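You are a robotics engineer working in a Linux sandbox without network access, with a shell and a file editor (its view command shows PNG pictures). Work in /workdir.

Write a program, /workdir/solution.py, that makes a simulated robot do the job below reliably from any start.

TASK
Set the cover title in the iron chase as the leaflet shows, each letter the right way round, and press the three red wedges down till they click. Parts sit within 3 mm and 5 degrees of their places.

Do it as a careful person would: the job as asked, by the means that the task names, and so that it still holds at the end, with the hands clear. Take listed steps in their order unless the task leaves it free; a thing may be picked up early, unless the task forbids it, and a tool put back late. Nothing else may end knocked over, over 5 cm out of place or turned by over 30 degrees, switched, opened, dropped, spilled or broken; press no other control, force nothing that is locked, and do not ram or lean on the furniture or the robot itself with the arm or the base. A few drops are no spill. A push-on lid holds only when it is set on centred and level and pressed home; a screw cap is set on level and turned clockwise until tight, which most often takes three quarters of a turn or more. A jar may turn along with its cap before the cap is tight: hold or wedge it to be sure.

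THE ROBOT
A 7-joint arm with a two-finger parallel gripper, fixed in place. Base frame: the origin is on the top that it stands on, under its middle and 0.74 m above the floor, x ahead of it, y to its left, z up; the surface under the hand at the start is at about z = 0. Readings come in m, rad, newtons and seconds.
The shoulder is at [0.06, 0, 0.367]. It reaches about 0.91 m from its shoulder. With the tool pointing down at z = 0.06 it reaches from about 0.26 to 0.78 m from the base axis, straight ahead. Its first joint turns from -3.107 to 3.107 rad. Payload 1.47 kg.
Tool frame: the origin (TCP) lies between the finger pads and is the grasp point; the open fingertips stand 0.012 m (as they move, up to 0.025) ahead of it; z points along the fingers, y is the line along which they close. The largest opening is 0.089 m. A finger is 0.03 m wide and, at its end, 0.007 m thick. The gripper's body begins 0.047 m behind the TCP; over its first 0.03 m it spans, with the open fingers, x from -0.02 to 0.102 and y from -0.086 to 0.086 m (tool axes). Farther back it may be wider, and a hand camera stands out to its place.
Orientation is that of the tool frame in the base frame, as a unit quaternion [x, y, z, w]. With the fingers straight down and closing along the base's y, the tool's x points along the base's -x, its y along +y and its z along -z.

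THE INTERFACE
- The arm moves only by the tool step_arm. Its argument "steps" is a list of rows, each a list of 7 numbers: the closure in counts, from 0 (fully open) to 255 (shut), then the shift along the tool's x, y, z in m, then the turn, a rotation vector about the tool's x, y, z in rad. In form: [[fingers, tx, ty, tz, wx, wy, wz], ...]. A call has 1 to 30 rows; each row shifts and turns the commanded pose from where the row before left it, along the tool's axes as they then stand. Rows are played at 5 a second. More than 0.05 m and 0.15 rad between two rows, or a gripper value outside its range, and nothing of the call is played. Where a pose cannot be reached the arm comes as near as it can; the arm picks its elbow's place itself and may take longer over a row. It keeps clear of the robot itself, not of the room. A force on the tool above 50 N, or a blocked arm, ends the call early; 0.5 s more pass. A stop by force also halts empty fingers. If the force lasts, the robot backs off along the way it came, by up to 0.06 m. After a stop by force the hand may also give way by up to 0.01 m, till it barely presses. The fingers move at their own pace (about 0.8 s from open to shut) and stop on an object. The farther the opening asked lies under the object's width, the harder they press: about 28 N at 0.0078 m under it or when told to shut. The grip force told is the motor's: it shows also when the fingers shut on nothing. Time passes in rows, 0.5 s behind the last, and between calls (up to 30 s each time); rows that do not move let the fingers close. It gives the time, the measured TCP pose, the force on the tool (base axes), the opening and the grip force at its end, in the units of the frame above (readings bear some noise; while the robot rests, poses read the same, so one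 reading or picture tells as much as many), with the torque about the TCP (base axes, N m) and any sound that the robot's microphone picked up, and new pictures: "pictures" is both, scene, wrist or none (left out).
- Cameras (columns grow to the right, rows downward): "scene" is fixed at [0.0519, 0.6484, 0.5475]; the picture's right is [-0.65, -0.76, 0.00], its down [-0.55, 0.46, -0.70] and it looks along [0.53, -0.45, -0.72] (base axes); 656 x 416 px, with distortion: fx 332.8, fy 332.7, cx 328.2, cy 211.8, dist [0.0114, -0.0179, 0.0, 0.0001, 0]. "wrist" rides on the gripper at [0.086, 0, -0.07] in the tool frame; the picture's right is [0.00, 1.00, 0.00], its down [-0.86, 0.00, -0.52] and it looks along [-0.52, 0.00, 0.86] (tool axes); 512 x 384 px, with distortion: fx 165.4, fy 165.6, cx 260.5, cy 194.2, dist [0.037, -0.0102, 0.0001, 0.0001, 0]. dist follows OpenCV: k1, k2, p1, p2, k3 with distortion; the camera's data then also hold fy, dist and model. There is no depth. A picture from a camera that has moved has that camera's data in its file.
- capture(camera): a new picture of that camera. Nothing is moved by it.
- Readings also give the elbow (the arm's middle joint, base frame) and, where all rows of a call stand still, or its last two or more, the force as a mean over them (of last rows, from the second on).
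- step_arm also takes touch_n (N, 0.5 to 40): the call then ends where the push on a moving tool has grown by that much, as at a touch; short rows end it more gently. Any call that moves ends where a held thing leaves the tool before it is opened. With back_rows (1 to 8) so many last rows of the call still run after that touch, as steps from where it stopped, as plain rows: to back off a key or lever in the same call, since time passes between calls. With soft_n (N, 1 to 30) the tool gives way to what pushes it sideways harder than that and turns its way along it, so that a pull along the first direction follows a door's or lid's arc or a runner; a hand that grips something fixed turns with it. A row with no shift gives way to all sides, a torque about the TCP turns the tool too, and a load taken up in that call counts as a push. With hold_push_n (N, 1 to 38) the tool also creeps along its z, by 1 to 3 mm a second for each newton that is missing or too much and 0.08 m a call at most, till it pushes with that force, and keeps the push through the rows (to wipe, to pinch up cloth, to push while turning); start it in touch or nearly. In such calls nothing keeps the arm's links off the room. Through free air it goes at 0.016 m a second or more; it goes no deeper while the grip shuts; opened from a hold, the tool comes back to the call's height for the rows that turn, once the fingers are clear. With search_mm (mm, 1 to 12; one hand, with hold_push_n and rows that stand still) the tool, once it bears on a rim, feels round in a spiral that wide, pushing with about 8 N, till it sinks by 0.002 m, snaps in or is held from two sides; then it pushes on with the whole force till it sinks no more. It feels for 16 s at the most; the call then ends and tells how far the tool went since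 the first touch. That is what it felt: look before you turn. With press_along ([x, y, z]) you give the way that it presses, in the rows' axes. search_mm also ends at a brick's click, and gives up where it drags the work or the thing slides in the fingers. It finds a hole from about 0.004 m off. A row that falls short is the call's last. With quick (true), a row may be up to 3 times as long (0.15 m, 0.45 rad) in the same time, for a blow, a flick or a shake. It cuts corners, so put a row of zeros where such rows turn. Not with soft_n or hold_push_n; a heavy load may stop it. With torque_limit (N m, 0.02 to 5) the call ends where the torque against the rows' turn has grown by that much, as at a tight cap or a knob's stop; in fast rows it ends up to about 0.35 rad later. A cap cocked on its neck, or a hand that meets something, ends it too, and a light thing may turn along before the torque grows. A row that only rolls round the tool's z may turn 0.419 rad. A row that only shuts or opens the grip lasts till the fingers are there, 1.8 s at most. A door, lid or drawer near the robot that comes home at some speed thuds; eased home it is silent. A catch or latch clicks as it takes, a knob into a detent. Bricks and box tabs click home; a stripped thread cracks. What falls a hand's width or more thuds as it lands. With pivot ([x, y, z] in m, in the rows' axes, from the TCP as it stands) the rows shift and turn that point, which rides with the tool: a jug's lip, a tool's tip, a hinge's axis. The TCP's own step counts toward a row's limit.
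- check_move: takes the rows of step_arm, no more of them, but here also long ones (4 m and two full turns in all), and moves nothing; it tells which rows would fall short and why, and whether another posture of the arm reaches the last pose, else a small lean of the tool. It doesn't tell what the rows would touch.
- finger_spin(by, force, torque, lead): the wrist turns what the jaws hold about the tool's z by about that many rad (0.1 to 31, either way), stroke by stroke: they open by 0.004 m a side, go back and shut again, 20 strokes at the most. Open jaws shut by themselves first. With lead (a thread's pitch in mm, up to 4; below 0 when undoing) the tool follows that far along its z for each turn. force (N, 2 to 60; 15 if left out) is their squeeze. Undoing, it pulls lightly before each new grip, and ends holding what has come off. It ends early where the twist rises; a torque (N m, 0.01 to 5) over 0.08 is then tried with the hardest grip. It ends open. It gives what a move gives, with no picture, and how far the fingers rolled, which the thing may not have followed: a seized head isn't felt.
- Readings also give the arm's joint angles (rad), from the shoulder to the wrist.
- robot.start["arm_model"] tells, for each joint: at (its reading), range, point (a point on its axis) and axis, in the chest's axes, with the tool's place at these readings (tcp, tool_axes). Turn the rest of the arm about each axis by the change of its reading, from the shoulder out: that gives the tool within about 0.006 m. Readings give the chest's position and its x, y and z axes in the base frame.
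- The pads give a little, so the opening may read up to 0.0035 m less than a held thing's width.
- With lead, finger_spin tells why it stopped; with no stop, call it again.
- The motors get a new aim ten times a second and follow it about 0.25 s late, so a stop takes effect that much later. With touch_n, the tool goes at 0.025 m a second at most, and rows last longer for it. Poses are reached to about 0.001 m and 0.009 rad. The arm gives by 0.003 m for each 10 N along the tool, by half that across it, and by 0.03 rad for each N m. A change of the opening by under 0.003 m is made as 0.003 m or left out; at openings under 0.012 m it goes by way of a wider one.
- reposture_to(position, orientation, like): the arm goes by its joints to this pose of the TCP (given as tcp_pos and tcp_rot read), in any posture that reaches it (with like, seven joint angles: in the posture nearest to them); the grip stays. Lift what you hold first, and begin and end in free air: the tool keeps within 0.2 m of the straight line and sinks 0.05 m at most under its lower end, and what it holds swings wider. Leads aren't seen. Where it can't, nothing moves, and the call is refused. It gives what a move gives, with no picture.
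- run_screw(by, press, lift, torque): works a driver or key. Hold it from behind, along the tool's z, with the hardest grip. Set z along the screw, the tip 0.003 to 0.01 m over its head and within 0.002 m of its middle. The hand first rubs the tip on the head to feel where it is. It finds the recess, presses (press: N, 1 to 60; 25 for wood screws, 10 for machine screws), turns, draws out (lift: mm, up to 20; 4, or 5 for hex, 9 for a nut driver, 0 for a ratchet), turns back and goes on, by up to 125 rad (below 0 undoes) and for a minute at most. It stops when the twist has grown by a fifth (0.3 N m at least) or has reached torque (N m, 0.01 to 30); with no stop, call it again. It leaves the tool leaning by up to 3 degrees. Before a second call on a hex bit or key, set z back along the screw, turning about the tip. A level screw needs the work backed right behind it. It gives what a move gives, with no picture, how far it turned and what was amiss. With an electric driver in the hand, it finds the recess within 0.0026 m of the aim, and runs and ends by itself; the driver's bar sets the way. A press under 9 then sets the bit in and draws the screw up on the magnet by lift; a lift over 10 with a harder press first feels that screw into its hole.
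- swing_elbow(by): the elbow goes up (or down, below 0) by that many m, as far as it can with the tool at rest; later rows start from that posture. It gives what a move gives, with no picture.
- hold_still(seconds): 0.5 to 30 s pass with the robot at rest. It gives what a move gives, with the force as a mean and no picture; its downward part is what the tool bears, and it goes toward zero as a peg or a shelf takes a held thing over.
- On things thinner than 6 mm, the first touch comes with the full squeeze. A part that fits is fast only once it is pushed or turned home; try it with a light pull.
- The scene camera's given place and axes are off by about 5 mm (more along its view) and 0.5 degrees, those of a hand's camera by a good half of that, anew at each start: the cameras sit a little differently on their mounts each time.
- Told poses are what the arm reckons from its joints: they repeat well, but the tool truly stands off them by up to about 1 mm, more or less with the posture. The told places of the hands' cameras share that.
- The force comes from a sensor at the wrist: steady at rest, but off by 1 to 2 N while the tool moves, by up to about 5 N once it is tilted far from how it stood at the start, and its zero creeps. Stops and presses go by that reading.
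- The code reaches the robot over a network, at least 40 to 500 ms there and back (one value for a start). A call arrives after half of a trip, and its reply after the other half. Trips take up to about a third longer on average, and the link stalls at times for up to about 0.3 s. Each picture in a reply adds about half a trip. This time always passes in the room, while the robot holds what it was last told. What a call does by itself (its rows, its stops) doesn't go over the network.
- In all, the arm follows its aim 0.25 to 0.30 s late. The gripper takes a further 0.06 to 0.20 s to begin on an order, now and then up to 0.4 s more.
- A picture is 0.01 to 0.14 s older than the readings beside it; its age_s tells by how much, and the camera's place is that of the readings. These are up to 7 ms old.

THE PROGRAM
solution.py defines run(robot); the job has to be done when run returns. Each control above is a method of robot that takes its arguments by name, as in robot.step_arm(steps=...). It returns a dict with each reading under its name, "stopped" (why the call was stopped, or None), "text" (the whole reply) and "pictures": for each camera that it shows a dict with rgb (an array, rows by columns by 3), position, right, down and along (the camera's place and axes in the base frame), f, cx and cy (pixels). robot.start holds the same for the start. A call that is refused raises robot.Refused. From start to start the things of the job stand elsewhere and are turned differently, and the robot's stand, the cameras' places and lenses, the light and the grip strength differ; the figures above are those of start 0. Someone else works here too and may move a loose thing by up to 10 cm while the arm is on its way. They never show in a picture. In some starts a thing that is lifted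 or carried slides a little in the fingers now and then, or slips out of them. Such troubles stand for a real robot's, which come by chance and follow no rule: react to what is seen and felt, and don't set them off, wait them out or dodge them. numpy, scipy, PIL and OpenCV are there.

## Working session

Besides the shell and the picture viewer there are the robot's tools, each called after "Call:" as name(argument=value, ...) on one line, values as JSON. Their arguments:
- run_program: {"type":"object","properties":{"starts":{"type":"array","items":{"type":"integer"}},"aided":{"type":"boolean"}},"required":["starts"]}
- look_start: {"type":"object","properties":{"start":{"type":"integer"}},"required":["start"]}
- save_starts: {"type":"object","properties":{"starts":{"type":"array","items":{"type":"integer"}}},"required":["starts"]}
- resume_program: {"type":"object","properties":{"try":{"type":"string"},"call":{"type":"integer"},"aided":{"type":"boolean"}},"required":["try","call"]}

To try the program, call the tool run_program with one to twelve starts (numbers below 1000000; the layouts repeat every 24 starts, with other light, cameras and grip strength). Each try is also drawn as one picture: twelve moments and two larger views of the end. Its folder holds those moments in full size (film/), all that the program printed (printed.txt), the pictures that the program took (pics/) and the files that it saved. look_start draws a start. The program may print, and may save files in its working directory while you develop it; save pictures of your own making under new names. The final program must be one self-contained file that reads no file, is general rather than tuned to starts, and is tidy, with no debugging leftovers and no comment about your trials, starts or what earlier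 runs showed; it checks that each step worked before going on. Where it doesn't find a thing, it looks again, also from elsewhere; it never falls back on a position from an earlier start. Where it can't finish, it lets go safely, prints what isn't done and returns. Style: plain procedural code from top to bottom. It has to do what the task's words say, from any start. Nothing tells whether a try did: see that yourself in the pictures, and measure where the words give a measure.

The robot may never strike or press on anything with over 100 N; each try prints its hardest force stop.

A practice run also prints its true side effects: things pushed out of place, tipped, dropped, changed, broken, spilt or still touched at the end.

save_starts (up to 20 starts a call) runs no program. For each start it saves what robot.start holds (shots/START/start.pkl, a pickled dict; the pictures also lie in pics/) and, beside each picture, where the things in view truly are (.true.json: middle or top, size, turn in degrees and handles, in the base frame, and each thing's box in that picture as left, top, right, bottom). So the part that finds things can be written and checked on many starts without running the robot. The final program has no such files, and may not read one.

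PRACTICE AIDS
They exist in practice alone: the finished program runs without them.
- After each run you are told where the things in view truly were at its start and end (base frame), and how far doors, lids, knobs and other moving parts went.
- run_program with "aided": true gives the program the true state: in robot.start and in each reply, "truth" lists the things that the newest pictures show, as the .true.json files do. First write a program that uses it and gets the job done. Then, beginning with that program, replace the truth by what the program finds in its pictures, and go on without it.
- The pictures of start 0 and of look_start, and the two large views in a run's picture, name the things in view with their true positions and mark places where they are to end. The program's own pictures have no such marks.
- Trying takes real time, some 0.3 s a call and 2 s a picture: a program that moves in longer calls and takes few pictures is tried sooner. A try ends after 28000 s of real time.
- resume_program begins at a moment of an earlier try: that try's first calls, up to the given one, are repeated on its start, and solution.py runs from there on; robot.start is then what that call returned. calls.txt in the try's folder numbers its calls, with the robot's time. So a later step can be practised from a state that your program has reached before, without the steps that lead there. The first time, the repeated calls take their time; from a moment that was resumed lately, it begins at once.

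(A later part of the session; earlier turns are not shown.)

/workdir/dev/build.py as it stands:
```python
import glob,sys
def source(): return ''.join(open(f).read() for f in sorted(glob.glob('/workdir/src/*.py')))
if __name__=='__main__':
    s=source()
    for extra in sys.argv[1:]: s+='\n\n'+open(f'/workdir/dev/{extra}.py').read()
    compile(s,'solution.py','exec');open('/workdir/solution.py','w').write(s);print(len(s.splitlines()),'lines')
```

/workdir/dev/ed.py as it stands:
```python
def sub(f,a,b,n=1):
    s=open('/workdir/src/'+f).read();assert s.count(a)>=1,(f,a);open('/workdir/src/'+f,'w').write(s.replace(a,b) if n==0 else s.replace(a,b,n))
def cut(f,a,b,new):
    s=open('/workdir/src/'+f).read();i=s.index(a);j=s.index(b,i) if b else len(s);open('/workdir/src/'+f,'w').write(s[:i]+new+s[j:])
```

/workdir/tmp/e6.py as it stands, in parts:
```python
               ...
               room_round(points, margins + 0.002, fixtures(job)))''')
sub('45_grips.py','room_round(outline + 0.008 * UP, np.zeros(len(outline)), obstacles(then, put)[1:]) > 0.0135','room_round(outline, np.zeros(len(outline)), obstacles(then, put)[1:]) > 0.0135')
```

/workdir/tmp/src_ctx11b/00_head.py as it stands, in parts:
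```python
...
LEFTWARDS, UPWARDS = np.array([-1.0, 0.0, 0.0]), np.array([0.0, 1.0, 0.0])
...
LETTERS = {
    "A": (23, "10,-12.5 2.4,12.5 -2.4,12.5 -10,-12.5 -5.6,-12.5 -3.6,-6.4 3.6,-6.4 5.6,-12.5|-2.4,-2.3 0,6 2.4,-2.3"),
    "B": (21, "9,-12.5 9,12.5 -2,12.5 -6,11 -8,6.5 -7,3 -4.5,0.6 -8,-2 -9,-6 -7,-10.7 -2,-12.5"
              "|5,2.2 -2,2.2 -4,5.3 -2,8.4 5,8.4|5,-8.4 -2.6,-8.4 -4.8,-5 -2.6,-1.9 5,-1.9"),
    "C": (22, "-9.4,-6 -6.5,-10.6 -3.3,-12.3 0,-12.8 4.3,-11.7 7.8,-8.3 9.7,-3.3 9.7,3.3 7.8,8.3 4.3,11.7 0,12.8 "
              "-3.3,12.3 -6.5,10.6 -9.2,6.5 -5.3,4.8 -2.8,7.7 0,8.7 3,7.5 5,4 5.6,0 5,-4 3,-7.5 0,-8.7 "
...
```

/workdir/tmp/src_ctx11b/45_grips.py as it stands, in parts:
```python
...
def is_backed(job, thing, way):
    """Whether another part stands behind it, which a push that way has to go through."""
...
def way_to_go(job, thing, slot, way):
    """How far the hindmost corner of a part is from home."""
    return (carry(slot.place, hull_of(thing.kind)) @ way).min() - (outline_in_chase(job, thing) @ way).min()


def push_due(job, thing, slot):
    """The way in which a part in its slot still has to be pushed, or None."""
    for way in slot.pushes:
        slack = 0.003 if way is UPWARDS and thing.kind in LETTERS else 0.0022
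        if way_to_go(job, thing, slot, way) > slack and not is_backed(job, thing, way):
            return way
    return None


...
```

Call:
run_program(starts=[336,337,338,339,340,341,342,343])

```text
start 336: the program ran to its end; ended at 1506 s after 578 calls; force stops 0; side effects: none; picture: runs/056_start336/film.png
truly, at the start (base frame, m): iron chase middle [0.314, 0.168, 0.014], turned -36.0 degrees; letter n block middle [0.495, 0.469, 0.015], turned 149.0 degrees; letter e block middle [0.203, 0.485, 0.018], turned 32.0 degrees; letter d block middle [0.47, 0.323, 0.018], turned -178.0 degrees; letter r block middle [0.382, 0.324, 0.018], turned -26.0 degrees; letter a block middle [0.403, 0.409, 0.018], turned -113.0 degrees; letter g block middle [0.219, 0.603, 0.018], turned 32.0 degrees; flower block middle [0.329, 0.441, 0.018], turned 68.0 degrees; letter y block middle [0.405, 0.629, 0.018], turned 2.0 degrees; letter r block middle [0.276, 0.608, 0.018], turned -20.0 degrees; letter a block middle [0.164, 0.553, 0.018], turned -27.0 degrees; letter i block middle [0.27, 0.312, 0.018], turned -99.0 degrees; letter d block middle [0.324, 0.652, 0.015], turned 41.0 degrees; flower block middle [0.251, 0.376, 0.018], turned -128.0 degrees; long bar middle [0.455, -0.238, 0.015], turned -170.0 degrees; long bar middle [0.277, -0.041, 0.015], turned 50.0 degrees
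truly, at the end (base frame, m): iron chase middle [0.314, 0.169, 0.014], turned -36.0 degrees; letter n block middle [0.273, 0.234, 0.021], turned -36.0 degrees; letter e block middle [0.289, 0.222, 0.021], turned -36.0 degrees; letter d block middle [0.306, 0.21, 0.021], turned -36.0 degrees; letter r block middle [0.323, 0.197, 0.021], turned -36.0 degrees; letter a block middle [0.342, 0.184, 0.021], turned -36.0 degrees; letter g block middle [0.36, 0.171, 0.021], turned -36.0 degrees; flower block middle [0.341, 0.138, 0.021], turned -36.0 degrees; letter y block middle [0.263, 0.194, 0.021], turned -36.0 degrees; letter r block middle [0.281, 0.181, 0.021], turned -36.0 degrees; letter a block middle [0.299, 0.168, 0.021], turned -36.0 degrees; letter i block middle [0.313, 0.158, 0.021], turned 144.0 degrees; letter d block middle [0.327, 0.148, 0.021], turned -36.0 degrees; flower block middle [0.248, 0.205, 0.021], turned 144.0 degrees; long bar middle [0.282, 0.153, 0.018], turned 144.0 degrees; long bar middle [0.33, 0.22, 0.018], turned -36.0 degrees
The title is set and the wedges have clicked.

start 337: the program ran to its end; ended at 1686 s after 736 calls; force stops 0; side effects: none; picture: runs/056_start337/film.png
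truly, at the start (base frame, m): iron chase middle [0.3, 0.29, 0.014], turned -90.0 degrees; letter n block middle [0.435, 0.345, 0.018], turned 64.0 degrees; letter e block middle [0.458, 0.48, 0.018], turned 25.0 degrees; letter d block middle [0.315, 0.728, 0.018], turned 16.0 degrees; letter r block middle [0.474, 0.535, 0.018], turned -140.0 degrees; letter a block middle [0.204, 0.68, 0.018], turned -110.0 degrees; letter g block middle [0.471, 0.586, 0.018], turned -177.0 degrees; flower block middle [0.421, 0.295, 0.018], turned 112.0 degrees; letter y block middle [0.131, 0.583, 0.011], turned 162.0 degrees; letter r block middle [0.366, 0.455, 0.018], turned 172.0 degrees; letter a block middle [0.192, 0.735, 0.018], turned -103.0 degrees; letter i block middle [0.287, 0.509, 0.018], turned 170.0 degrees; letter d block middle [0.226, 0.416, 0.018], turned -91.0 degrees; flower block middle [0.156, 0.628, 0.018], turned 11.0 degrees; long bar middle [0.442, 0.04, 0.015], turned -119.0 degrees; long bar middle [0.262, 0.07, 0.015], turned -113.0 degrees
truly, at the end (base frame, m): iron chase middle [0.3, 0.291, 0.014], turned -90.0 degrees; letter n block middle [0.329, 0.362, 0.021], turned 90.0 degrees; letter e block middle [0.329, 0.342, 0.021], turned -90.0 degrees; letter d block middle [0.291, 0.269, 0.021], turned -90.0 degrees; letter r block middle [0.291, 0.325, 0.021], turned -90.0 degrees; letter a block middle [0.329, 0.278, 0.021], turned -90.0 degrees; letter g block middle [0.329, 0.255, 0.021], turned -90.0 degrees; flower block middle [0.291, 0.365, 0.021], turned 90.0 degrees; letter y block middle [0.291, 0.347, 0.021], turned -90.0 degrees; letter r block middle [0.329, 0.3, 0.021], turned -90.0 degrees; letter a block middle [0.291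, 0.303, 0.021], turned -90.0 degrees; letter i block middle [0.291, 0.285, 0.021], turned -90.0 degrees; letter d block middle [0.329, 0.322, 0.021], turned -90.0 degrees; flower block middle [0.291, 0.251, 0.021], turned 90.0 degrees; long bar middle [0.269, 0.308, 0.018], turned -90.0 degrees; long bar middle [0.352, 0.308, 0.018], turned -90.0 degrees
The title is set and the wedges have clicked.

start 338: the program ran to its end; ended at 1311 s after 564 calls; force stops 0; side effects: none; picture: runs/056_start338/film.png
truly, at the start (base frame, m): iron chase middle [0.29, 0.206, 0.014], turned -91.0 degrees; letter n block middle [0.425, 0.1, 0.018], turned 116.0 degrees; letter e block middle [0.448, 0.462, 0.018], turned -59.0 degrees; letter d block middle [0.245, 0.625, 0.018], turned 3.0 degrees; letter r block middle [0.317, 0.613, 0.018], turned 67.0 degrees; letter a block middle [0.331, 0.341, 0.018], turned 26.0 degrees; letter g block middle [0.159, 0.418, 0.018], turned -113.0 degrees; flower block middle [0.176, 0.217, 0.018], turned 133.0 degrees; letter y block middle [0.16, 0.517, 0.018], turned 32.0 degrees; letter r block middle [0.198, 0.624, 0.018], turned 35.0 degrees; letter a block middle [0.157, 0.341, 0.018], turned -66.0 degrees; letter i block middle [0.379, 0.467, 0.018], turned 148.0 degrees; letter d block middle [0.356, 0.421, 0.018], turned -117.0 degrees; flower block middle [0.271, 0.34, 0.018], turned -178.0 degrees; long bar middle [0.474, -0.073, 0.015], turned -157.0 degrees; long bar middle [0.254, -0.01, 0.015], turned 64.0 degrees
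truly, at the end (base frame, m): iron chase middle [0.291, 0.206, 0.014], turned -91.0 degrees; letter n block middle [0.321, 0.277, 0.021], turned -91.0 degrees; letter e block middle [0.321, 0.257, 0.021], turned -91.0 degrees; letter d block middle [0.281, 0.184, 0.021], turned -91.0 degrees; letter r block middle [0.32, 0.215, 0.021], turned -91.0 degrees; letter a block middle [0.319, 0.192, 0.021], turned -91.0 degrees; letter g block middle [0.319, 0.17, 0.021], turned -91.0 degrees; flower block middle [0.28, 0.166, 0.021], turned 89.0 degrees; letter y block middle [0.283, 0.263, 0.021], turned -91.0 degrees; letter r block middle [0.282, 0.241, 0.021], turned -91.0 degrees; letter a block middle [0.282, 0.218, 0.021], turned -91.0 degrees; letter i block middle [0.281, 0.201, 0.021], turned -91.0 degrees; letter d block middle [0.32, 0.236, 0.021], turned -91.0 degrees; flower block middle [0.283, 0.281, 0.021], turned -91.0 degrees; long bar middle [0.259, 0.224, 0.018], turned -91.0 degrees; long bar middle [0.342, 0.222, 0.018], turned 89.0 degrees
The title is set and the wedges have clicked.

start 339: the program ran to its end; ended at 1909 s after 760 calls; force stops 0; side effects: none; picture: runs/056_start339/film.png
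truly, at the start (base frame, m): iron chase middle [0.286, 0.302, 0.014], turned -89.0 degrees; letter n block middle [0.347, 0.469, 0.018], turned 98.0 degrees; letter e block middle [0.479, 0.562, 0.015], turned -69.0 degrees; letter d block middle [0.319, 0.545, 0.018], turned -143.0 degrees; letter r block middle [0.261, 0.506, 0.018], turned -81.0 degrees; letter a block middle [0.154, 0.749, 0.018], turned 17.0 degrees; letter g block middle [0.244, 0.446, 0.018], turned 83.0 degrees; flower block middle [0.34, 0.183, 0.018], turned 102.0 degrees; letter y block middle [0.252, 0.742, 0.018], turned -41.0 degrees; letter r block middle [0.199, 0.485, 0.018], turned 106.0 degrees; letter a block middle [0.447, 0.374, 0.018], turned -179.0 degrees; letter i block middle [0.377, 0.712, 0.018], turned -47.0 degrees; letter d block middle [0.217, 0.672, 0.018], turned -44.0 degrees; flower block middle [0.166, 0.358, 0.018], turned -90.0 degrees; long bar middle [0.416, 0.148, 0.015], turned 70.0 degrees; long bar middle [0.396, 0.034, 0.015], turned -20.0 degrees
truly, at the end (base frame, m): iron chase middle [0.286, 0.303, 0.014], turned -89.0 degrees; letter n block middle [0.314, 0.375, 0.021], turned 91.0 degrees; letter e block middle [0.314, 0.355, 0.021], turned -89.0 degrees; letter d block middle [0.315, 0.334, 0.021], turned -89.0 degrees; letter r block middle [0.277, 0.337, 0.021], turned -89.0 degrees; letter a block middle [0.277, 0.315, 0.021], turned -89.0 degrees; letter g block middle [0.316, 0.267, 0.021], turned -89.0 degrees; flower block middle [0.276, 0.377, 0.021], turned 91.0 degrees; letter y block middle [0.276, 0.359, 0.021], turned -89.0 degrees; letter r block middle [0.315, 0.313, 0.021], turned -89.0 degrees; letter a block middle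 [0.315, 0.29, 0.021], turned -89.0 degrees; letter i block middle [0.277, 0.297, 0.021], turned -89.0 degrees; letter d block middle [0.278, 0.281, 0.021], turned -89.0 degrees; flower block middle [0.278, 0.263, 0.021], turned -89.0 degrees; long bar middle [0.337, 0.321, 0.018], turned 91.0 degrees; long bar middle [0.254, 0.32, 0.018], turned 91.0 degrees
Looking again: the held thing left the tool; the commanded pose is now the measured one.
Looking again: the held thing left the tool; the commanded pose is now the measured one.
The title is set and the wedges have clicked.

start 340: the program ran to its end; ended at 1624 s after 659 calls; force stops 0; side effects: none; picture: runs/056_start340/film.png
truly, at the start (base frame, m): iron chase middle [0.3, 0.24, 0.014], turned -90.0 degrees; letter n block middle [0.403, 0.315, 0.018], turned -14.0 degrees; letter e block middle [0.264, 0.409, 0.018], turned -26.0 degrees; letter d block middle [0.48, 0.627, 0.018], turned -123.0 degrees; letter r block middle [0.174, 0.697, 0.016], turned 6.0 degrees; letter a block middle [0.452, 0.502, 0.018], turned 85.0 degrees; letter g block middle [0.148, 0.528, 0.016], turned -132.0 degrees; flower block middle [0.389, 0.712, 0.007], turned 63.0 degrees; letter y block middle [0.179, 0.297, 0.018], turned -9.0 degrees; letter r block middle [0.158, 0.463, 0.018], turned 86.0 degrees; letter a block middle [0.148, 0.349, 0.016], turned -70.0 degrees; letter i block middle [0.276, 0.655, 0.018], turned 10.0 degrees; letter d block middle [0.403, 0.449, 0.018], turned -149.0 degrees; flower block middle [0.208, 0.366, 0.018], turned -176.0 degrees; long bar middle [0.44, 0.102, 0.015], turned -114.0 degrees; long bar middle [0.491, -0.017, 0.015], turned 157.0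 degrees
truly, at the end (base frame, m): iron chase middle [0.3, 0.241, 0.014], turned -90.0 degrees; letter n block middle [0.329, 0.313, 0.021], turned 90.0 degrees; letter e block middle [0.329, 0.293, 0.021], turned -90.0 degrees; letter d block middle [0.291, 0.219, 0.021], turned -90.0 degrees; letter r block middle [0.291, 0.276, 0.021], turned -90.0 degrees; letter a block middle [0.291, 0.253, 0.021], turned -90.0 degrees; letter g block middle [0.328, 0.205, 0.021], turned -90.0 degrees; flower block middle [0.29, 0.201, 0.021], turned -90.0 degrees; letter y block middle [0.291, 0.298, 0.021], turned -90.0 degrees; letter r block middle [0.329, 0.25, 0.021], turned -90.0 degrees; letter a block middle [0.329, 0.228, 0.021], turned -90.0 degrees; letter i block middle [0.291, 0.236, 0.021], turned 90.0 degrees; letter d block middle [0.329, 0.272, 0.021], turned -90.0 degrees; flower block middle [0.291, 0.316, 0.021], turned -90.0 degrees; long bar middle [0.351, 0.258, 0.018], turned -90.0 degrees; long bar middle [0.268, 0.259, 0.018], turned -90.0 degrees
The title is set and the wedges have clicked.

start 341: the program ran to its end; ended at 1763 s after 742 calls; force stops 0; side effects: none; picture: runs/056_start341/film.png
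truly, at the start (base frame, m): iron chase middle [0.295, 0.296, 0.014], turned -90.0 degrees; letter n block middle [0.424, 0.329, 0.018], turned 38.0 degrees; letter e block middle [0.381, 0.722, 0.018], turned 132.0 degrees; letter d block middle [0.431, 0.382, 0.018], turned 116.0 degrees; letter r block middle [0.182, 0.418, 0.018], turned 134.0 degrees; letter a block middle [0.156, 0.524, 0.018], turned 97.0 degrees; letter g block middle [0.323, 0.703, 0.018], turned -30.0 degrees; flower block middle [0.497, 0.621, 0.007], turned 25.0 degrees; letter y block middle [0.15, 0.317, 0.018], turned -77.0 degrees; letter r block middle [0.153, 0.659, 0.018], turned -49.0 degrees; letter a block middle [0.201, 0.674, 0.018], turned 170.0 degrees; letter i block middle [0.303, 0.424, 0.018], turned 180.0 degrees; letter d block middle [0.312, 0.521, 0.018], turned -39.0 degrees; flower block middle [0.249, 0.45, 0.018], turned 130.0 degrees; long bar middle [0.286, 0.066, 0.015], turned 13.0 degrees; long bar middle [0.283, 0.163, 0.015], turned -178.0 degrees
truly, at the end (base frame, m): iron chase middle [0.295, 0.297, 0.014], turned -90.0 degrees; letter n block middle [0.325, 0.369, 0.021], turned 90.0 degrees; letter e block middle [0.324, 0.348, 0.021], turned -90.0 degrees; letter d block middle [0.324, 0.328, 0.021], turned -90.0 degrees; letter r block middle [0.324, 0.306, 0.021], turned -90.0 degrees; letter a block middle [0.324, 0.284, 0.021], turned -90.0 degrees; letter g block middle [0.324, 0.261, 0.021], turned -90.0 degrees; flower block middle [0.286, 0.257, 0.021], turned 90.0 degrees; letter y block middle [0.286, 0.354, 0.021], turned -90.0 degrees; letter r block middle [0.286, 0.332, 0.021], turned -90.0 degrees; letter a block middle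 [0.286, 0.309, 0.021], turned -90.0 degrees; letter i block middle [0.286, 0.292, 0.021], turned -90.0 degrees; letter d block middle [0.286, 0.275, 0.021], turned -90.0 degrees; flower block middle [0.287, 0.372, 0.021], turned 90.0 degrees; long bar middle [0.264, 0.315, 0.018], turned -90.0 degrees; long bar middle [0.347, 0.314, 0.018], turned -90.0 degrees
Looking again: the fingers met something beside the long bar.
Looking again: the letter G does not show in its place.
Looking again: the letter G does not show in its place.
Looking again: the letter G does not show in its place.
Looking again: the letter G does not show in its place.
Looking again: the letter G does not show in its place.
The title is set and the wedges have clicked.

start 342: the program ran to its end; ended at 1433 s after 559 calls; force stops 0; side effects: none; picture: runs/056_start342/film.png
truly, at the start (base frame, m): iron chase middle [0.319, 0.18, 0.014], turned -3.0 degrees; letter n block middle [0.453, 0.335, 0.018], turned -135.0 degrees; letter e block middle [0.467, 0.401, 0.018], turned -2.0 degrees; letter d block middle [0.433, 0.464, 0.018], turned -35.0 degrees; letter r block middle [0.23, 0.623, 0.018], turned 29.0 degrees; letter a block middle [0.361, 0.447, 0.018], turned -105.0 degrees; letter g block middle [0.332, 0.32, 0.018], turned 22.0 degrees; flower block middle [0.291, 0.428, 0.018], turned 57.0 degrees; letter y block middle [0.188, 0.31, 0.018], turned 133.0 degrees; letter r block middle [0.178, 0.58, 0.018], turned 18.0 degrees; letter a block middle [0.327, 0.643, 0.018], turned -130.0 degrees; letter i block middle [0.428, 0.387, 0.018], turned 131.0 degrees; letter d block middle [0.204, 0.53, 0.018], turned -149.0 degrees; flower block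 middle [0.268, 0.329, 0.018], turned 28.0 degrees; long bar middle [0.326, -0.117, 0.015], turned -175.0 degrees; long bar middle [0.403, -0.031, 0.015], turned 126.0 degrees
truly, at the end (base frame, m): iron chase middle [0.32, 0.182, 0.014], turned -3.0 degrees; letter n block middle [0.249, 0.214, 0.021], turned 177.0 degrees; letter e block middle [0.27, 0.213, 0.021], turned -3.0 degrees; letter d block middle [0.29, 0.212, 0.021], turned -3.0 degrees; letter r block middle [0.284, 0.174, 0.021], turned -3.0 degrees; letter a block middle [0.334, 0.21, 0.021], turned -3.0 degrees; letter g block middle [0.357, 0.208, 0.021], turned -3.0 degrees; flower block middle [0.359, 0.17, 0.021], turned -3.0 degrees; letter y block middle [0.263, 0.175, 0.021], turned -3.0 degrees; letter r block middle [0.312, 0.211, 0.021], turned -3.0 degrees; letter a block middle [0.307, 0.173, 0.021], turned -3.0 degrees; letter i block middle [0.324, 0.172, 0.021], turned -3.0 degrees; letter d block middle [0.341, 0.171, 0.021], turned -3.0 degrees; flower block middle [0.244, 0.176, 0.021], turned -3.0 degrees; long bar middle [0.3, 0.151, 0.018], turned 177.0 degrees; long bar middle [0.305, 0.234, 0.018], turned 177.0 degrees
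Looking again: the letter D is not in the grip as it should be.
The title is set and the wedges have clicked.

start 343: the program ran to its end; ended at 1541 s after 599 calls; force stops 0; side effects: none; picture: runs/056_start343/film.png
truly, at the start (base frame, m): iron chase middle [0.289, 0.224, 0.014], turned 8.0 degrees; letter n block middle [0.441, 0.405, 0.018], turned 26.0 degrees; letter e block middle [0.192, 0.552, 0.018], turned 67.0 degrees; letter d block middle [0.33, 0.546, 0.018], turned 74.0 degrees; letter r block middle [0.295, 0.657, 0.018], turned 159.0 degrees; letter a block middle [0.341, 0.386, 0.018], turned -2.0 degrees; letter g block middle [0.373, 0.443, 0.018], turned 111.0 degrees; flower block middle [0.385, 0.557, 0.018], turned -170.0 degrees; letter y block middle [0.148, 0.608, 0.018], turned 111.0 degrees; letter r block middle [0.291, 0.393, 0.018], turned -103.0 degrees; letter a block middle [0.208, 0.406, 0.018], turned 53.0 degrees; letter i block middle [0.456, 0.596, 0.018], turned 166.0 degrees; letter d block middle [0.214, 0.677, 0.018], turned 165.0 degrees; flower block middle [0.443, 0.208, 0.018], turned -168.0 degrees; long bar middle [0.201, -0.13, 0.015], turned 88.0 degrees; long bar middle [0.236, 0.064, 0.015], turned 36.0 degrees
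truly, at the end (base frame, m): iron chase middle [0.289, 0.225, 0.014], turned 8.0 degrees; letter n block middle [0.214, 0.244, 0.021], turned 8.0 degrees; letter e block middle [0.234, 0.246, 0.021], turned 8.0 degrees; letter d block middle [0.254, 0.249, 0.021], turned 8.0 degrees; letter r block middle [0.256, 0.211, 0.021], turned 8.0 degrees; letter a block middle [0.298, 0.255, 0.021], turned 8.0 degrees; letter g block middle [0.321, 0.259, 0.021], turned 8.0 degrees; flower block middle [0.33, 0.221, 0.021], turned -172.0 degrees; letter y block middle [0.234, 0.208, 0.021], turned 8.0 degrees; letter r block middle [0.276, 0.252, 0.021], turned 8.0 degrees; letter a block middle [0.278, 0.214, 0.021], turned 8.0 degrees; letter i block middle [0.296, 0.217, 0.021], turned 8.0 degrees; letter d block middle [0.312, 0.219, 0.021], turned 8.0 degrees; flower block middle [0.216, 0.206, 0.021], turned -172.0 degrees; long bar middle [0.276, 0.191, 0.018], turned -172.0 degrees; long bar middle [0.265, 0.273, 0.018], turned 8.0 degrees
The title is set and the wedges have clicked.
```

```bash
cd /workdir && PYTHONPATH=dev python - <<'EOF'
from ed import *
sub('45_grips.py','''        slack = 0.003 if way is UPWARDS and thing.kind in LETTERS else 0.0022
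        if way_to_go(job, thing, slot, way) > slack and not is_backed(job, thing, way):''','''        pushed_on_later = thing.kind in LETTERS if way is UPWARDS else slot.hemmed
        slack = 0.003 if pushed_on_later else 0.0022
        if way_to_go(job, thing, slot, way) > slack and not is_backed(job, thing, way):''')
EOF
python dev/build.py
```

```text
2178 lines
```

Call:
run_program(starts=[344,345,346,347,348,349,350,351])

```text
start 344: the program ran to its end; ended at 1530 s after 599 calls; force stops 0; side effects: none; picture: runs/057_start344/film.png
truly, at the start (base frame, m): iron chase middle [0.3, 0.29, 0.014], turned -90.0 degrees; letter n block middle [0.176, 0.407, 0.018], turned -150.0 degrees; letter e block middle [0.293, 0.526, 0.018], turned 157.0 degrees; letter d block middle [0.409, 0.386, 0.018], turned -101.0 degrees; letter r block middle [0.352, 0.636, 0.018], turned -82.0 degrees; letter a block middle [0.467, 0.598, 0.018], turned 120.0 degrees; letter g block middle [0.158, 0.591, 0.018], turned 173.0 degrees; flower block middle [0.398, 0.221, 0.018], turned -176.0 degrees; letter y block middle [0.339, 0.457, 0.018], turned -120.0 degrees; letter r block middle [0.261, 0.419, 0.018], turned 177.0 degrees; letter a block middle [0.161, 0.485, 0.018], turned 144.0 degrees; letter i block middle [0.388, 0.483, 0.018], turned 15.0 degrees; letter d block middle [0.239, 0.603, 0.018], turned -28.0 degrees; flower block middle [0.358, 0.148, 0.018], turned 108.0 degrees; long bar middle [0.452, 0.097, 0.015], turned 73.0 degrees; long bar middle [0.3, 0.061, 0.015], turned 101.0 degrees
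truly, at the end (base frame, m): iron chase middle [0.301, 0.29, 0.014], turned -90.0 degrees; letter n block middle [0.329, 0.362, 0.021], turned -90.0 degrees; letter e block middle [0.33, 0.342, 0.021], turned -90.0 degrees; letter d block middle [0.33, 0.322, 0.021], turned -90.0 degrees; letter r block middle [0.292, 0.325, 0.021], turned -90.0 degrees; letter a block middle [0.292, 0.302, 0.021], turned -90.0 degrees; letter g block middle [0.33, 0.255, 0.021], turned -90.0 degrees; flower block middle [0.291, 0.365, 0.021], turned 90.0 degrees; letter y block middle [0.291, 0.347, 0.021], turned -90.0 degrees; letter r block middle [0.33, 0.3, 0.021], turned -90.0 degrees; letter a block middle [0.33, 0.277, 0.021], turned -90.0 degrees; letter i block middle [0.292, 0.285, 0.021], turned 90.0 degrees; letter d block middle [0.292, 0.268, 0.021], turned -90.0 degrees; flower block middle [0.292, 0.25, 0.021], turned 90.0 degrees; long bar middle [0.269, 0.308, 0.018], turned 90.0 degrees; long bar middle [0.352, 0.308, 0.018], turned 90.0 degrees
Looking again: the held thing left the tool; the commanded pose is now the measured one.
Looking again: the held thing left the tool; the commanded pose is now the measured one.
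The title is set and the wedges have clicked.

start 345: the program ran to its end; ended at 1491 s after 660 calls; force stops 0; side effects: none; picture: runs/057_start345/film.png
truly, at the start (base frame, m): iron chase middle [0.296, 0.266, 0.014], turned -90.0 degrees; letter n block middle [0.189, 0.594, 0.018], turned -63.0 degrees; letter e block middle [0.429, 0.317, 0.018], turned 99.0 degrees; letter d block middle [0.314, 0.707, 0.018], turned 23.0 degrees; letter r block middle [0.167, 0.652, 0.018], turned -64.0 degrees; letter a block middle [0.415, 0.423, 0.018], turned 163.0 degrees; letter g block middle [0.407, 0.499, 0.018], turned -114.0 degrees; flower block middle [0.426, 0.374, 0.018], turned -38.0 degrees; letter y block middle [0.392, 0.709, 0.018], turned 51.0 degrees; letter r block middle [0.183, 0.362, 0.018], turned -106.0 degrees; letter a block middle [0.233, 0.742, 0.012], turned 85.0 degrees; letter i block middle [0.414, 0.606, 0.018], turned 88.0 degrees; letter d block middle [0.316, 0.466, 0.018], turned -41.0 degrees; flower block middle [0.431, 0.569, 0.018], turned -106.0 degrees; long bar middle [0.398, 0.217, 0.015], turned 97.0 degrees; long bar middle [0.39, 0.117, 0.015], turned 11.0 degrees
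truly, at the end (base frame, m): iron chase middle [0.297, 0.267, 0.014], turned -90.0 degrees; letter n block middle [0.326, 0.339, 0.021], turned -90.0 degrees; letter e block middle [0.326, 0.319, 0.021], turned -90.0 degrees; letter d block middle [0.288, 0.245, 0.021], turned -90.0 degrees; letter r block middle [0.288, 0.301, 0.021], turned -90.0 degrees; letter a block middle [0.326, 0.254, 0.021], turned -90.0 degrees; letter g block middle [0.326, 0.231, 0.021], turned -90.0 degrees; flower block middle [0.288, 0.341, 0.021], turned 90.0 degrees; letter y block middle [0.288, 0.323, 0.021], turned -90.0 degrees; letter r block middle [0.326, 0.276, 0.021], turned -90.0 degrees; letter a block middle [0.288, 0.279, 0.021], turned -90.0 degrees; letter i block middle [0.288, 0.261, 0.021], turned 90.0 degrees; letter d block middle [0.326, 0.298, 0.021], turned -90.0 degrees; flower block middle [0.288, 0.227, 0.021], turned -90.0 degrees; long bar middle [0.348, 0.285, 0.018], turned 90.0 degrees; long bar middle [0.265, 0.284, 0.018], turned 90.0 degrees
The title is set and the wedges have clicked.

start 346: the program ran to its end; ended at 1395 s after 609 calls; force stops 0; side effects: none; picture: runs/057_start346/film.png
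truly, at the start (base frame, m): iron chase middle [0.291, 0.257, 0.014], turned -90.0 degrees; letter n block middle [0.441, 0.255, 0.018], turned 87.0 degrees; letter e block middle [0.155, 0.524, 0.018], turned -59.0 degrees; letter d block middle [0.468, 0.626, 0.018], turned -107.0 degrees; letter r block middle [0.333, 0.486, 0.018], turned -15.0 degrees; letter a block middle [0.402, 0.35, 0.018], turned -78.0 degrees; letter g block middle [0.447, 0.506, 0.018], turned -71.0 degrees; flower block middle [0.251, 0.124, 0.018], turned -141.0 degrees; letter y block middle [0.2, 0.394, 0.018], turned 46.0 degrees; letter r block middle [0.207, 0.687, 0.018], turned 151.0 degrees; letter a block middle [0.347, 0.387, 0.018], turned -139.0 degrees; letter i block middle [0.294, 0.684, 0.018], turned -51.0 degrees; letter d block middle [0.394, 0.3, 0.018], turned -174.0 degrees; flower block middle [0.331, 0.526, 0.018], turned -81.0 degrees; long bar middle [0.368, 0.068, 0.015], turned -141.0 degrees; long bar middle [0.196, -0.057, 0.015], turned -96.0 degrees
truly, at the end (base frame, m): iron chase middle [0.292, 0.258, 0.014], turned -90.0 degrees; letter n block middle [0.321, 0.33, 0.021], turned 90.0 degrees; letter e block middle [0.321, 0.31, 0.021], turned -90.0 degrees; letter d block middle [0.283, 0.236, 0.021], turned -90.0 degrees; letter r block middle [0.321, 0.267, 0.021], turned -90.0 degrees; letter a block middle [0.321, 0.245, 0.021], turned -90.0 degrees; letter g block middle [0.321, 0.222, 0.021], turned -90.0 degrees; flower block middle [0.283, 0.333, 0.021], turned -90.0 degrees; letter y block middle [0.283, 0.314, 0.021], turned -90.0 degrees; letter r block middle [0.283, 0.293, 0.021], turned -90.0 degrees; letter a block middle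 [0.283, 0.27, 0.021], turned -90.0 degrees; letter i block middle [0.283, 0.253, 0.021], turned -90.0 degrees; letter d block middle [0.321, 0.289, 0.021], turned -90.0 degrees; flower block middle [0.283, 0.218, 0.021], turned -90.0 degrees; long bar middle [0.343, 0.275, 0.018], turned -90.0 degrees; long bar middle [0.26, 0.275, 0.018], turned -90.0 degrees
The title is set and the wedges have clicked.

start 347: the program ran to its end; ended at 1431 s after 586 calls; force stops 0; side effects: none; picture: runs/057_start347/film.png
truly, at the start (base frame, m): iron chase middle [0.291, 0.205, 0.014], turned -91.0 degrees; letter n block middle [0.405, 0.396, 0.018], turned 108.0 degrees; letter e block middle [0.401, 0.225, 0.018], turned 174.0 degrees; letter d block middle [0.263, 0.358, 0.018], turned 87.0 degrees; letter r block middle [0.455, 0.526, 0.018], turned 154.0 degrees; letter a block middle [0.42, 0.446, 0.018], turned -174.0 degrees; letter g block middle [0.146, 0.458, 0.017], turned -150.0 degrees; flower block middle [0.292, 0.555, 0.018], turned -21.0 degrees; letter y block middle [0.333, 0.634, 0.018], turned -55.0 degrees; letter r block middle [0.481, 0.58, 0.018], turned -94.0 degrees; letter a block middle [0.347, 0.586, 0.018], turned 86.0 degrees; letter i block middle [0.219, 0.631, 0.018], turned -96.0 degrees; letter d block middle [0.26, 0.449, 0.018], turned -149.0 degrees; flower block middle [0.489, 0.425, 0.016], turned 100.0 degrees; long bar middle [0.436, -0.118, 0.015], turned 28.0 degrees; long bar middle [0.297, -0.015, 0.015], turned -93.0 degrees
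truly, at the end (base frame, m): iron chase middle [0.291, 0.206, 0.014], turned -91.0 degrees; letter n block middle [0.321, 0.277, 0.021], turned 89.0 degrees; letter e block middle [0.321, 0.257, 0.021], turned -91.0 degrees; letter d block middle [0.321, 0.236, 0.021], turned -91.0 degrees; letter r block middle [0.32, 0.215, 0.021], turned -91.0 degrees; letter a block middle [0.32, 0.192, 0.021], turned -91.0 degrees; letter g block middle [0.319, 0.169, 0.021], turned -91.0 degrees; flower block middle [0.281, 0.166, 0.021], turned 89.0 degrees; letter y block middle [0.283, 0.262, 0.021], turned -91.0 degrees; letter r block middle [0.283, 0.24, 0.021], turned -91.0 degrees; letter a block middle [0.282, 0.218, 0.021], turned -91.0 degrees; letter i block middle [0.282, 0.201, 0.021], turned -91.0 degrees; letter d block middle [0.282, 0.184, 0.021], turned -91.0 degrees; flower block middle [0.284, 0.281, 0.021], turned 89.0 degrees; long bar middle [0.26, 0.224, 0.018], turned 89.0 degrees; long bar middle [0.343, 0.222, 0.018], turned 89.0 degrees
The title is set and the wedges have clicked.

start 348: the program ran to its end; ended at 1976 s after 744 calls; force stops 0; side effects: none; picture: runs/057_start348/film.png
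truly, at the start (base frame, m): iron chase middle [0.326, 0.225, 0.014], turned -87.0 degrees; letter n block middle [0.435, 0.651, 0.018], turned 178.0 degrees; letter e block middle [0.444, 0.366, 0.018], turned -7.0 degrees; letter d block middle [0.229, 0.397, 0.018], turned -37.0 degrees; letter r block middle [0.437, 0.43, 0.018], turned 126.0 degrees; letter a block middle [0.144, 0.454, 0.015], turned -105.0 degrees; letter g block middle [0.376, 0.649, 0.018], turned -73.0 degrees; flower block middle [0.355, 0.564, 0.018], turned 149.0 degrees; letter y block middle [0.198, 0.329, 0.018], turned -59.0 degrees; letter r block middle [0.292, 0.409, 0.018], turned 130.0 degrees; letter a block middle [0.355, 0.487, 0.018], turned 52.0 degrees; letter i block middle [0.339, 0.376, 0.018], turned -41.0 degrees; letter d block middle [0.181, 0.566, 0.018], turned -158.0 degrees; flower block middle [0.311, 0.687, 0.018], turned 0.0 degrees; long bar middle [0.42, 0.02, 0.015], turned -87.0 degrees; long bar middle [0.333, -0.024, 0.015], turned -70.0 degrees
truly, at the end (base frame, m): iron chase middle [0.326, 0.226, 0.014], turned -87.0 degrees; letter n block middle [0.351, 0.299, 0.021], turned -87.0 degrees; letter e block middle [0.352, 0.279, 0.021], turned -87.0 degrees; letter d block middle [0.353, 0.258, 0.021], turned -87.0 degrees; letter r block middle [0.315, 0.26, 0.021], turned -87.0 degrees; letter a block middle [0.316, 0.237, 0.021], turned -87.0 degrees; letter g block middle [0.357, 0.192, 0.021], turned -87.0 degrees; flower block middle [0.313, 0.3, 0.021], turned 93.0 degrees; letter y block middle [0.314, 0.282, 0.021], turned -87.0 degrees; letter r block middle [0.355, 0.237, 0.021], turned -87.0 degrees; letter a block middle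 [0.356, 0.214, 0.021], turned -87.0 degrees; letter i block middle [0.317, 0.22, 0.021], turned -87.0 degrees; letter d block middle [0.318, 0.203, 0.021], turned -87.0 degrees; flower block middle [0.319, 0.185, 0.021], turned 93.0 degrees; long bar middle [0.377, 0.246, 0.018], turned -87.0 degrees; long bar middle [0.294, 0.241, 0.018], turned 93.0 degrees
Looking again: the held thing left the tool; the commanded pose is now the measured one.
Looking again: stopped in row 10: the held thing left the tool; the commanded pose is now the measured one.
Looking again: stopped in row 9: the held thing left the tool; the commanded pose is now the measured one.
The title is set and the wedges have clicked.

start 349: the program ran to its end; ended at 1520 s after 633 calls; force stops 0; side effects: none; picture: runs/057_start349/film.png
truly, at the start (base frame, m): iron chase middle [0.325, 0.247, 0.014], turned -162.0 degrees; letter n block middle [0.377, 0.597, 0.018], turned -144.0 degrees; letter e block middle [0.203, 0.388, 0.018], turned -84.0 degrees; letter d block middle [0.212, 0.624, 0.018], turned 117.0 degrees; letter r block middle [0.129, 0.643, 0.011], turned 173.0 degrees; letter a block middle [0.457, 0.391, 0.018], turned 12.0 degrees; letter g block middle [0.199, 0.484, 0.018], turned -111.0 degrees; flower block middle [0.346, 0.398, 0.018], turned -20.0 degrees; letter y block middle [0.193, 0.73, 0.018], turned -157.0 degrees; letter a block middle [0.337, 0.518, 0.018], turned 27.0 degrees; letter i block middle [0.27, 0.471, 0.018], turned 5.0 degrees; letter d block middle [0.143, 0.363, 0.015], turned 54.0 degrees; flower block middle [0.169, 0.565, 0.018], turned -49.0 degrees; long bar middle [0.467, -0.01, 0.015], turned -114.0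 degrees; long bar middle [0.307, -0.037, 0.015], turned 7.0 degrees; thin strip middle [0.365, 0.07, 0.015], turned -89.0 degrees
truly, at the end (base frame, m): iron chase middle [0.326, 0.247, 0.014], turned -162.0 degrees; letter n block middle [0.403, 0.242, 0.021], turned -162.0 degrees; letter e block middle [0.384, 0.236, 0.021], turned -162.0 degrees; letter d block middle [0.302, 0.249, 0.021], turned -162.0 degrees; letter r block middle [0.356, 0.267, 0.021], turned -162.0 degrees; letter a block middle [0.322, 0.216, 0.021], turned -162.0 degrees; letter g block middle [0.3, 0.209, 0.021], turned -162.0 degrees; flower block middle [0.394, 0.279, 0.021], turned 18.0 degrees; letter y block middle [0.377, 0.273, 0.021], turned -162.0 degrees; letter r block middle [0.343, 0.223, 0.021], turned -162.0 degrees; letter a block middle [0.334, 0.26, 0.021], turned -162.0 degrees; letter i block middle [0.318, 0.254, 0.021], turned 18.0 degrees; letter d block middle [0.364, 0.229, 0.021], turned -162.0 degrees; flower block middle [0.284, 0.244, 0.021], turned -162.0 degrees; long bar middle [0.332, 0.283, 0.018], turned 18.0 degrees; long bar middle [0.357, 0.204, 0.018], turned 18.0 degrees
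The title is set and the wedges have clicked.

start 350: the program ran to its end; ended at 1591 s after 683 calls; force stops 0; side effects: none; picture: runs/057_start350/film.png
truly, at the start (base frame, m): iron chase middle [0.288, 0.299, 0.014], turned -4.0 degrees; letter n block middle [0.341, 0.476, 0.018], turned -58.0 degrees; letter e block middle [0.407, 0.168, 0.018], turned -124.0 degrees; letter d block middle [0.144, 0.384, 0.015], turned 46.0 degrees; letter r block middle [0.345, 0.715, 0.018], turned -118.0 degrees; letter a block middle [0.17, 0.711, 0.018], turned 154.0 degrees; letter g block middle [0.32, 0.649, 0.018], turned 179.0 degrees; flower block middle [0.428, 0.365, 0.018], turned 70.0 degrees; letter y block middle [0.282, 0.705, 0.018], turned -26.0 degrees; letter r block middle [0.161, 0.477, 0.018], turned -12.0 degrees; letter a block middle [0.279, 0.503, 0.018], turned -84.0 degrees; letter i block middle [0.418, 0.31, 0.018], turned -24.0 degrees; letter d block middle [0.216, 0.42, 0.018], turned -42.0 degrees; flower block middle [0.183, 0.651, 0.018], turned 61.0 degrees; long bar middle [0.453, -0.005, 0.015], turned -24.0 degrees; long bar middle [0.341, 0.067, 0.015], turned 89.0 degrees
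truly, at the end (base frame, m): iron chase middle [0.288, 0.3, 0.014], turned -3.0 degrees; letter n block middle [0.218, 0.332, 0.021], turned 177.0 degrees; letter e block middle [0.238, 0.331, 0.021], turned -3.0 degrees; letter d block middle [0.309, 0.289, 0.021], turned -3.0 degrees; letter r block middle [0.253, 0.292, 0.021], turned -3.0 degrees; letter a block middle [0.275, 0.291, 0.021], turned -3.0 degrees; letter g block middle [0.325, 0.326, 0.021], turned -3.0 degrees; flower block middle [0.213, 0.294, 0.021], turned -3.0 degrees; letter y block middle [0.231, 0.293, 0.021], turned -3.0 degrees; letter r block middle [0.28, 0.329, 0.021], turned -3.0 degrees; letter a block middle [0.302, 0.328, 0.021], turned -3.0 degrees; letter i block middle [0.293, 0.29, 0.021], turned -3.0 degrees; letter d block middle [0.258, 0.33, 0.021], turned -3.0 degrees; flower block middle [0.327, 0.288, 0.021], turned -3.0 degrees; long bar middle [0.269, 0.269, 0.018], turned -3.0 degrees; long bar middle [0.273, 0.352, 0.018], turned -3.0 degrees
Looking again: stopped in row 6: the held thing left the tool; the commanded pose is now the measured one.
Looking again: stopped in row 7: the held thing left the tool; the commanded pose is now the measured one.
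The title is set and the wedges have clicked.

start 351: the program ran to its end; ended at 1517 s after 635 calls; force stops 0; side effects: none; picture: runs/057_start351/film.png
truly, at the start (base frame, m): iron chase middle [0.3, 0.19, 0.014], turned -90.0 degrees; letter n block middle [0.191, 0.291, 0.018], turned 7.0 degrees; letter e block middle [0.437, 0.144, 0.018], turned 148.0 degrees; letter d block middle [0.229, 0.485, 0.018], turned 120.0 degrees; letter r block middle [0.415, 0.364, 0.018], turned 174.0 degrees; letter a block middle [0.449, 0.241, 0.018], turned 141.0 degrees; letter g block middle [0.132, 0.519, 0.011], turned 178.0 degrees; flower block middle [0.3, 0.449, 0.018], turned -4.0 degrees; letter y block middle [0.247, 0.61, 0.018], turned 153.0 degrees; letter r block middle [0.144, 0.434, 0.015], turned -37.0 degrees; letter a block middle [0.423, 0.46, 0.018], turned -165.0 degrees; letter i block middle [0.295, 0.326, 0.018], turned -147.0 degrees; letter d block middle [0.147, 0.588, 0.016], turned 139.0 degrees; flower block middle [0.37, 0.493, 0.018], turned -162.0 degrees; long bar middle [0.426, -0.278, 0.008], turned 176.0 degrees; long bar middle [0.145, 0.249, 0.009], turned 90.0 degrees
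truly, at the end (base frame, m): iron chase middle [0.301, 0.19, 0.014], turned -90.0 degrees; letter n block middle [0.329, 0.262, 0.021], turned 90.0 degrees; letter e block middle [0.329, 0.242, 0.021], turned -90.0 degrees; letter d block middle [0.329, 0.221, 0.021], turned -90.0 degrees; letter r block middle [0.329, 0.2, 0.021], turned -90.0 degrees; letter a block middle [0.329, 0.177, 0.021], turned -90.0 degrees; letter g block middle [0.329, 0.155, 0.021], turned -90.0 degrees; flower block middle [0.291, 0.265, 0.021], turned 90.0 degrees; letter y block middle [0.291, 0.247, 0.021], turned -90.0 degrees; letter r block middle [0.291, 0.225, 0.021], turned -90.0 degrees; letter a block middle [0.291, 0.202, 0.021], turned -90.0 degrees; letter i block middle [0.291, 0.185, 0.021], turned -90.0 degrees; letter d block middle [0.291, 0.168, 0.021], turned -90.0 degrees; flower block middle [0.291, 0.15, 0.021], turned -90.0 degrees; long bar middle [0.269, 0.208, 0.018], turned -90.0 degrees; long bar middle [0.352, 0.208, 0.018], turned 90.0 degrees
Looking again: there is no way to grip the long bar.
Looking again: the letter E is not where it was.
Looking again: the thin strip does not show in its place.
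The title is set and the wedges have clicked.
```

```bash
cd /workdir && md5sum solution.py && wc -l solution.py && ls | head -50 && ls -d runs/* 2>/dev/null | tail -5
```

```text
784103e2b7ba4f46d54d5a34af591ffd  solution.py
2178 solution.py
dev
pics
runs
shots
solution.py
src
start0
tmp
runs/057_start347
runs/057_start348
runs/057_start349
runs/057_start350
runs/057_start351
```

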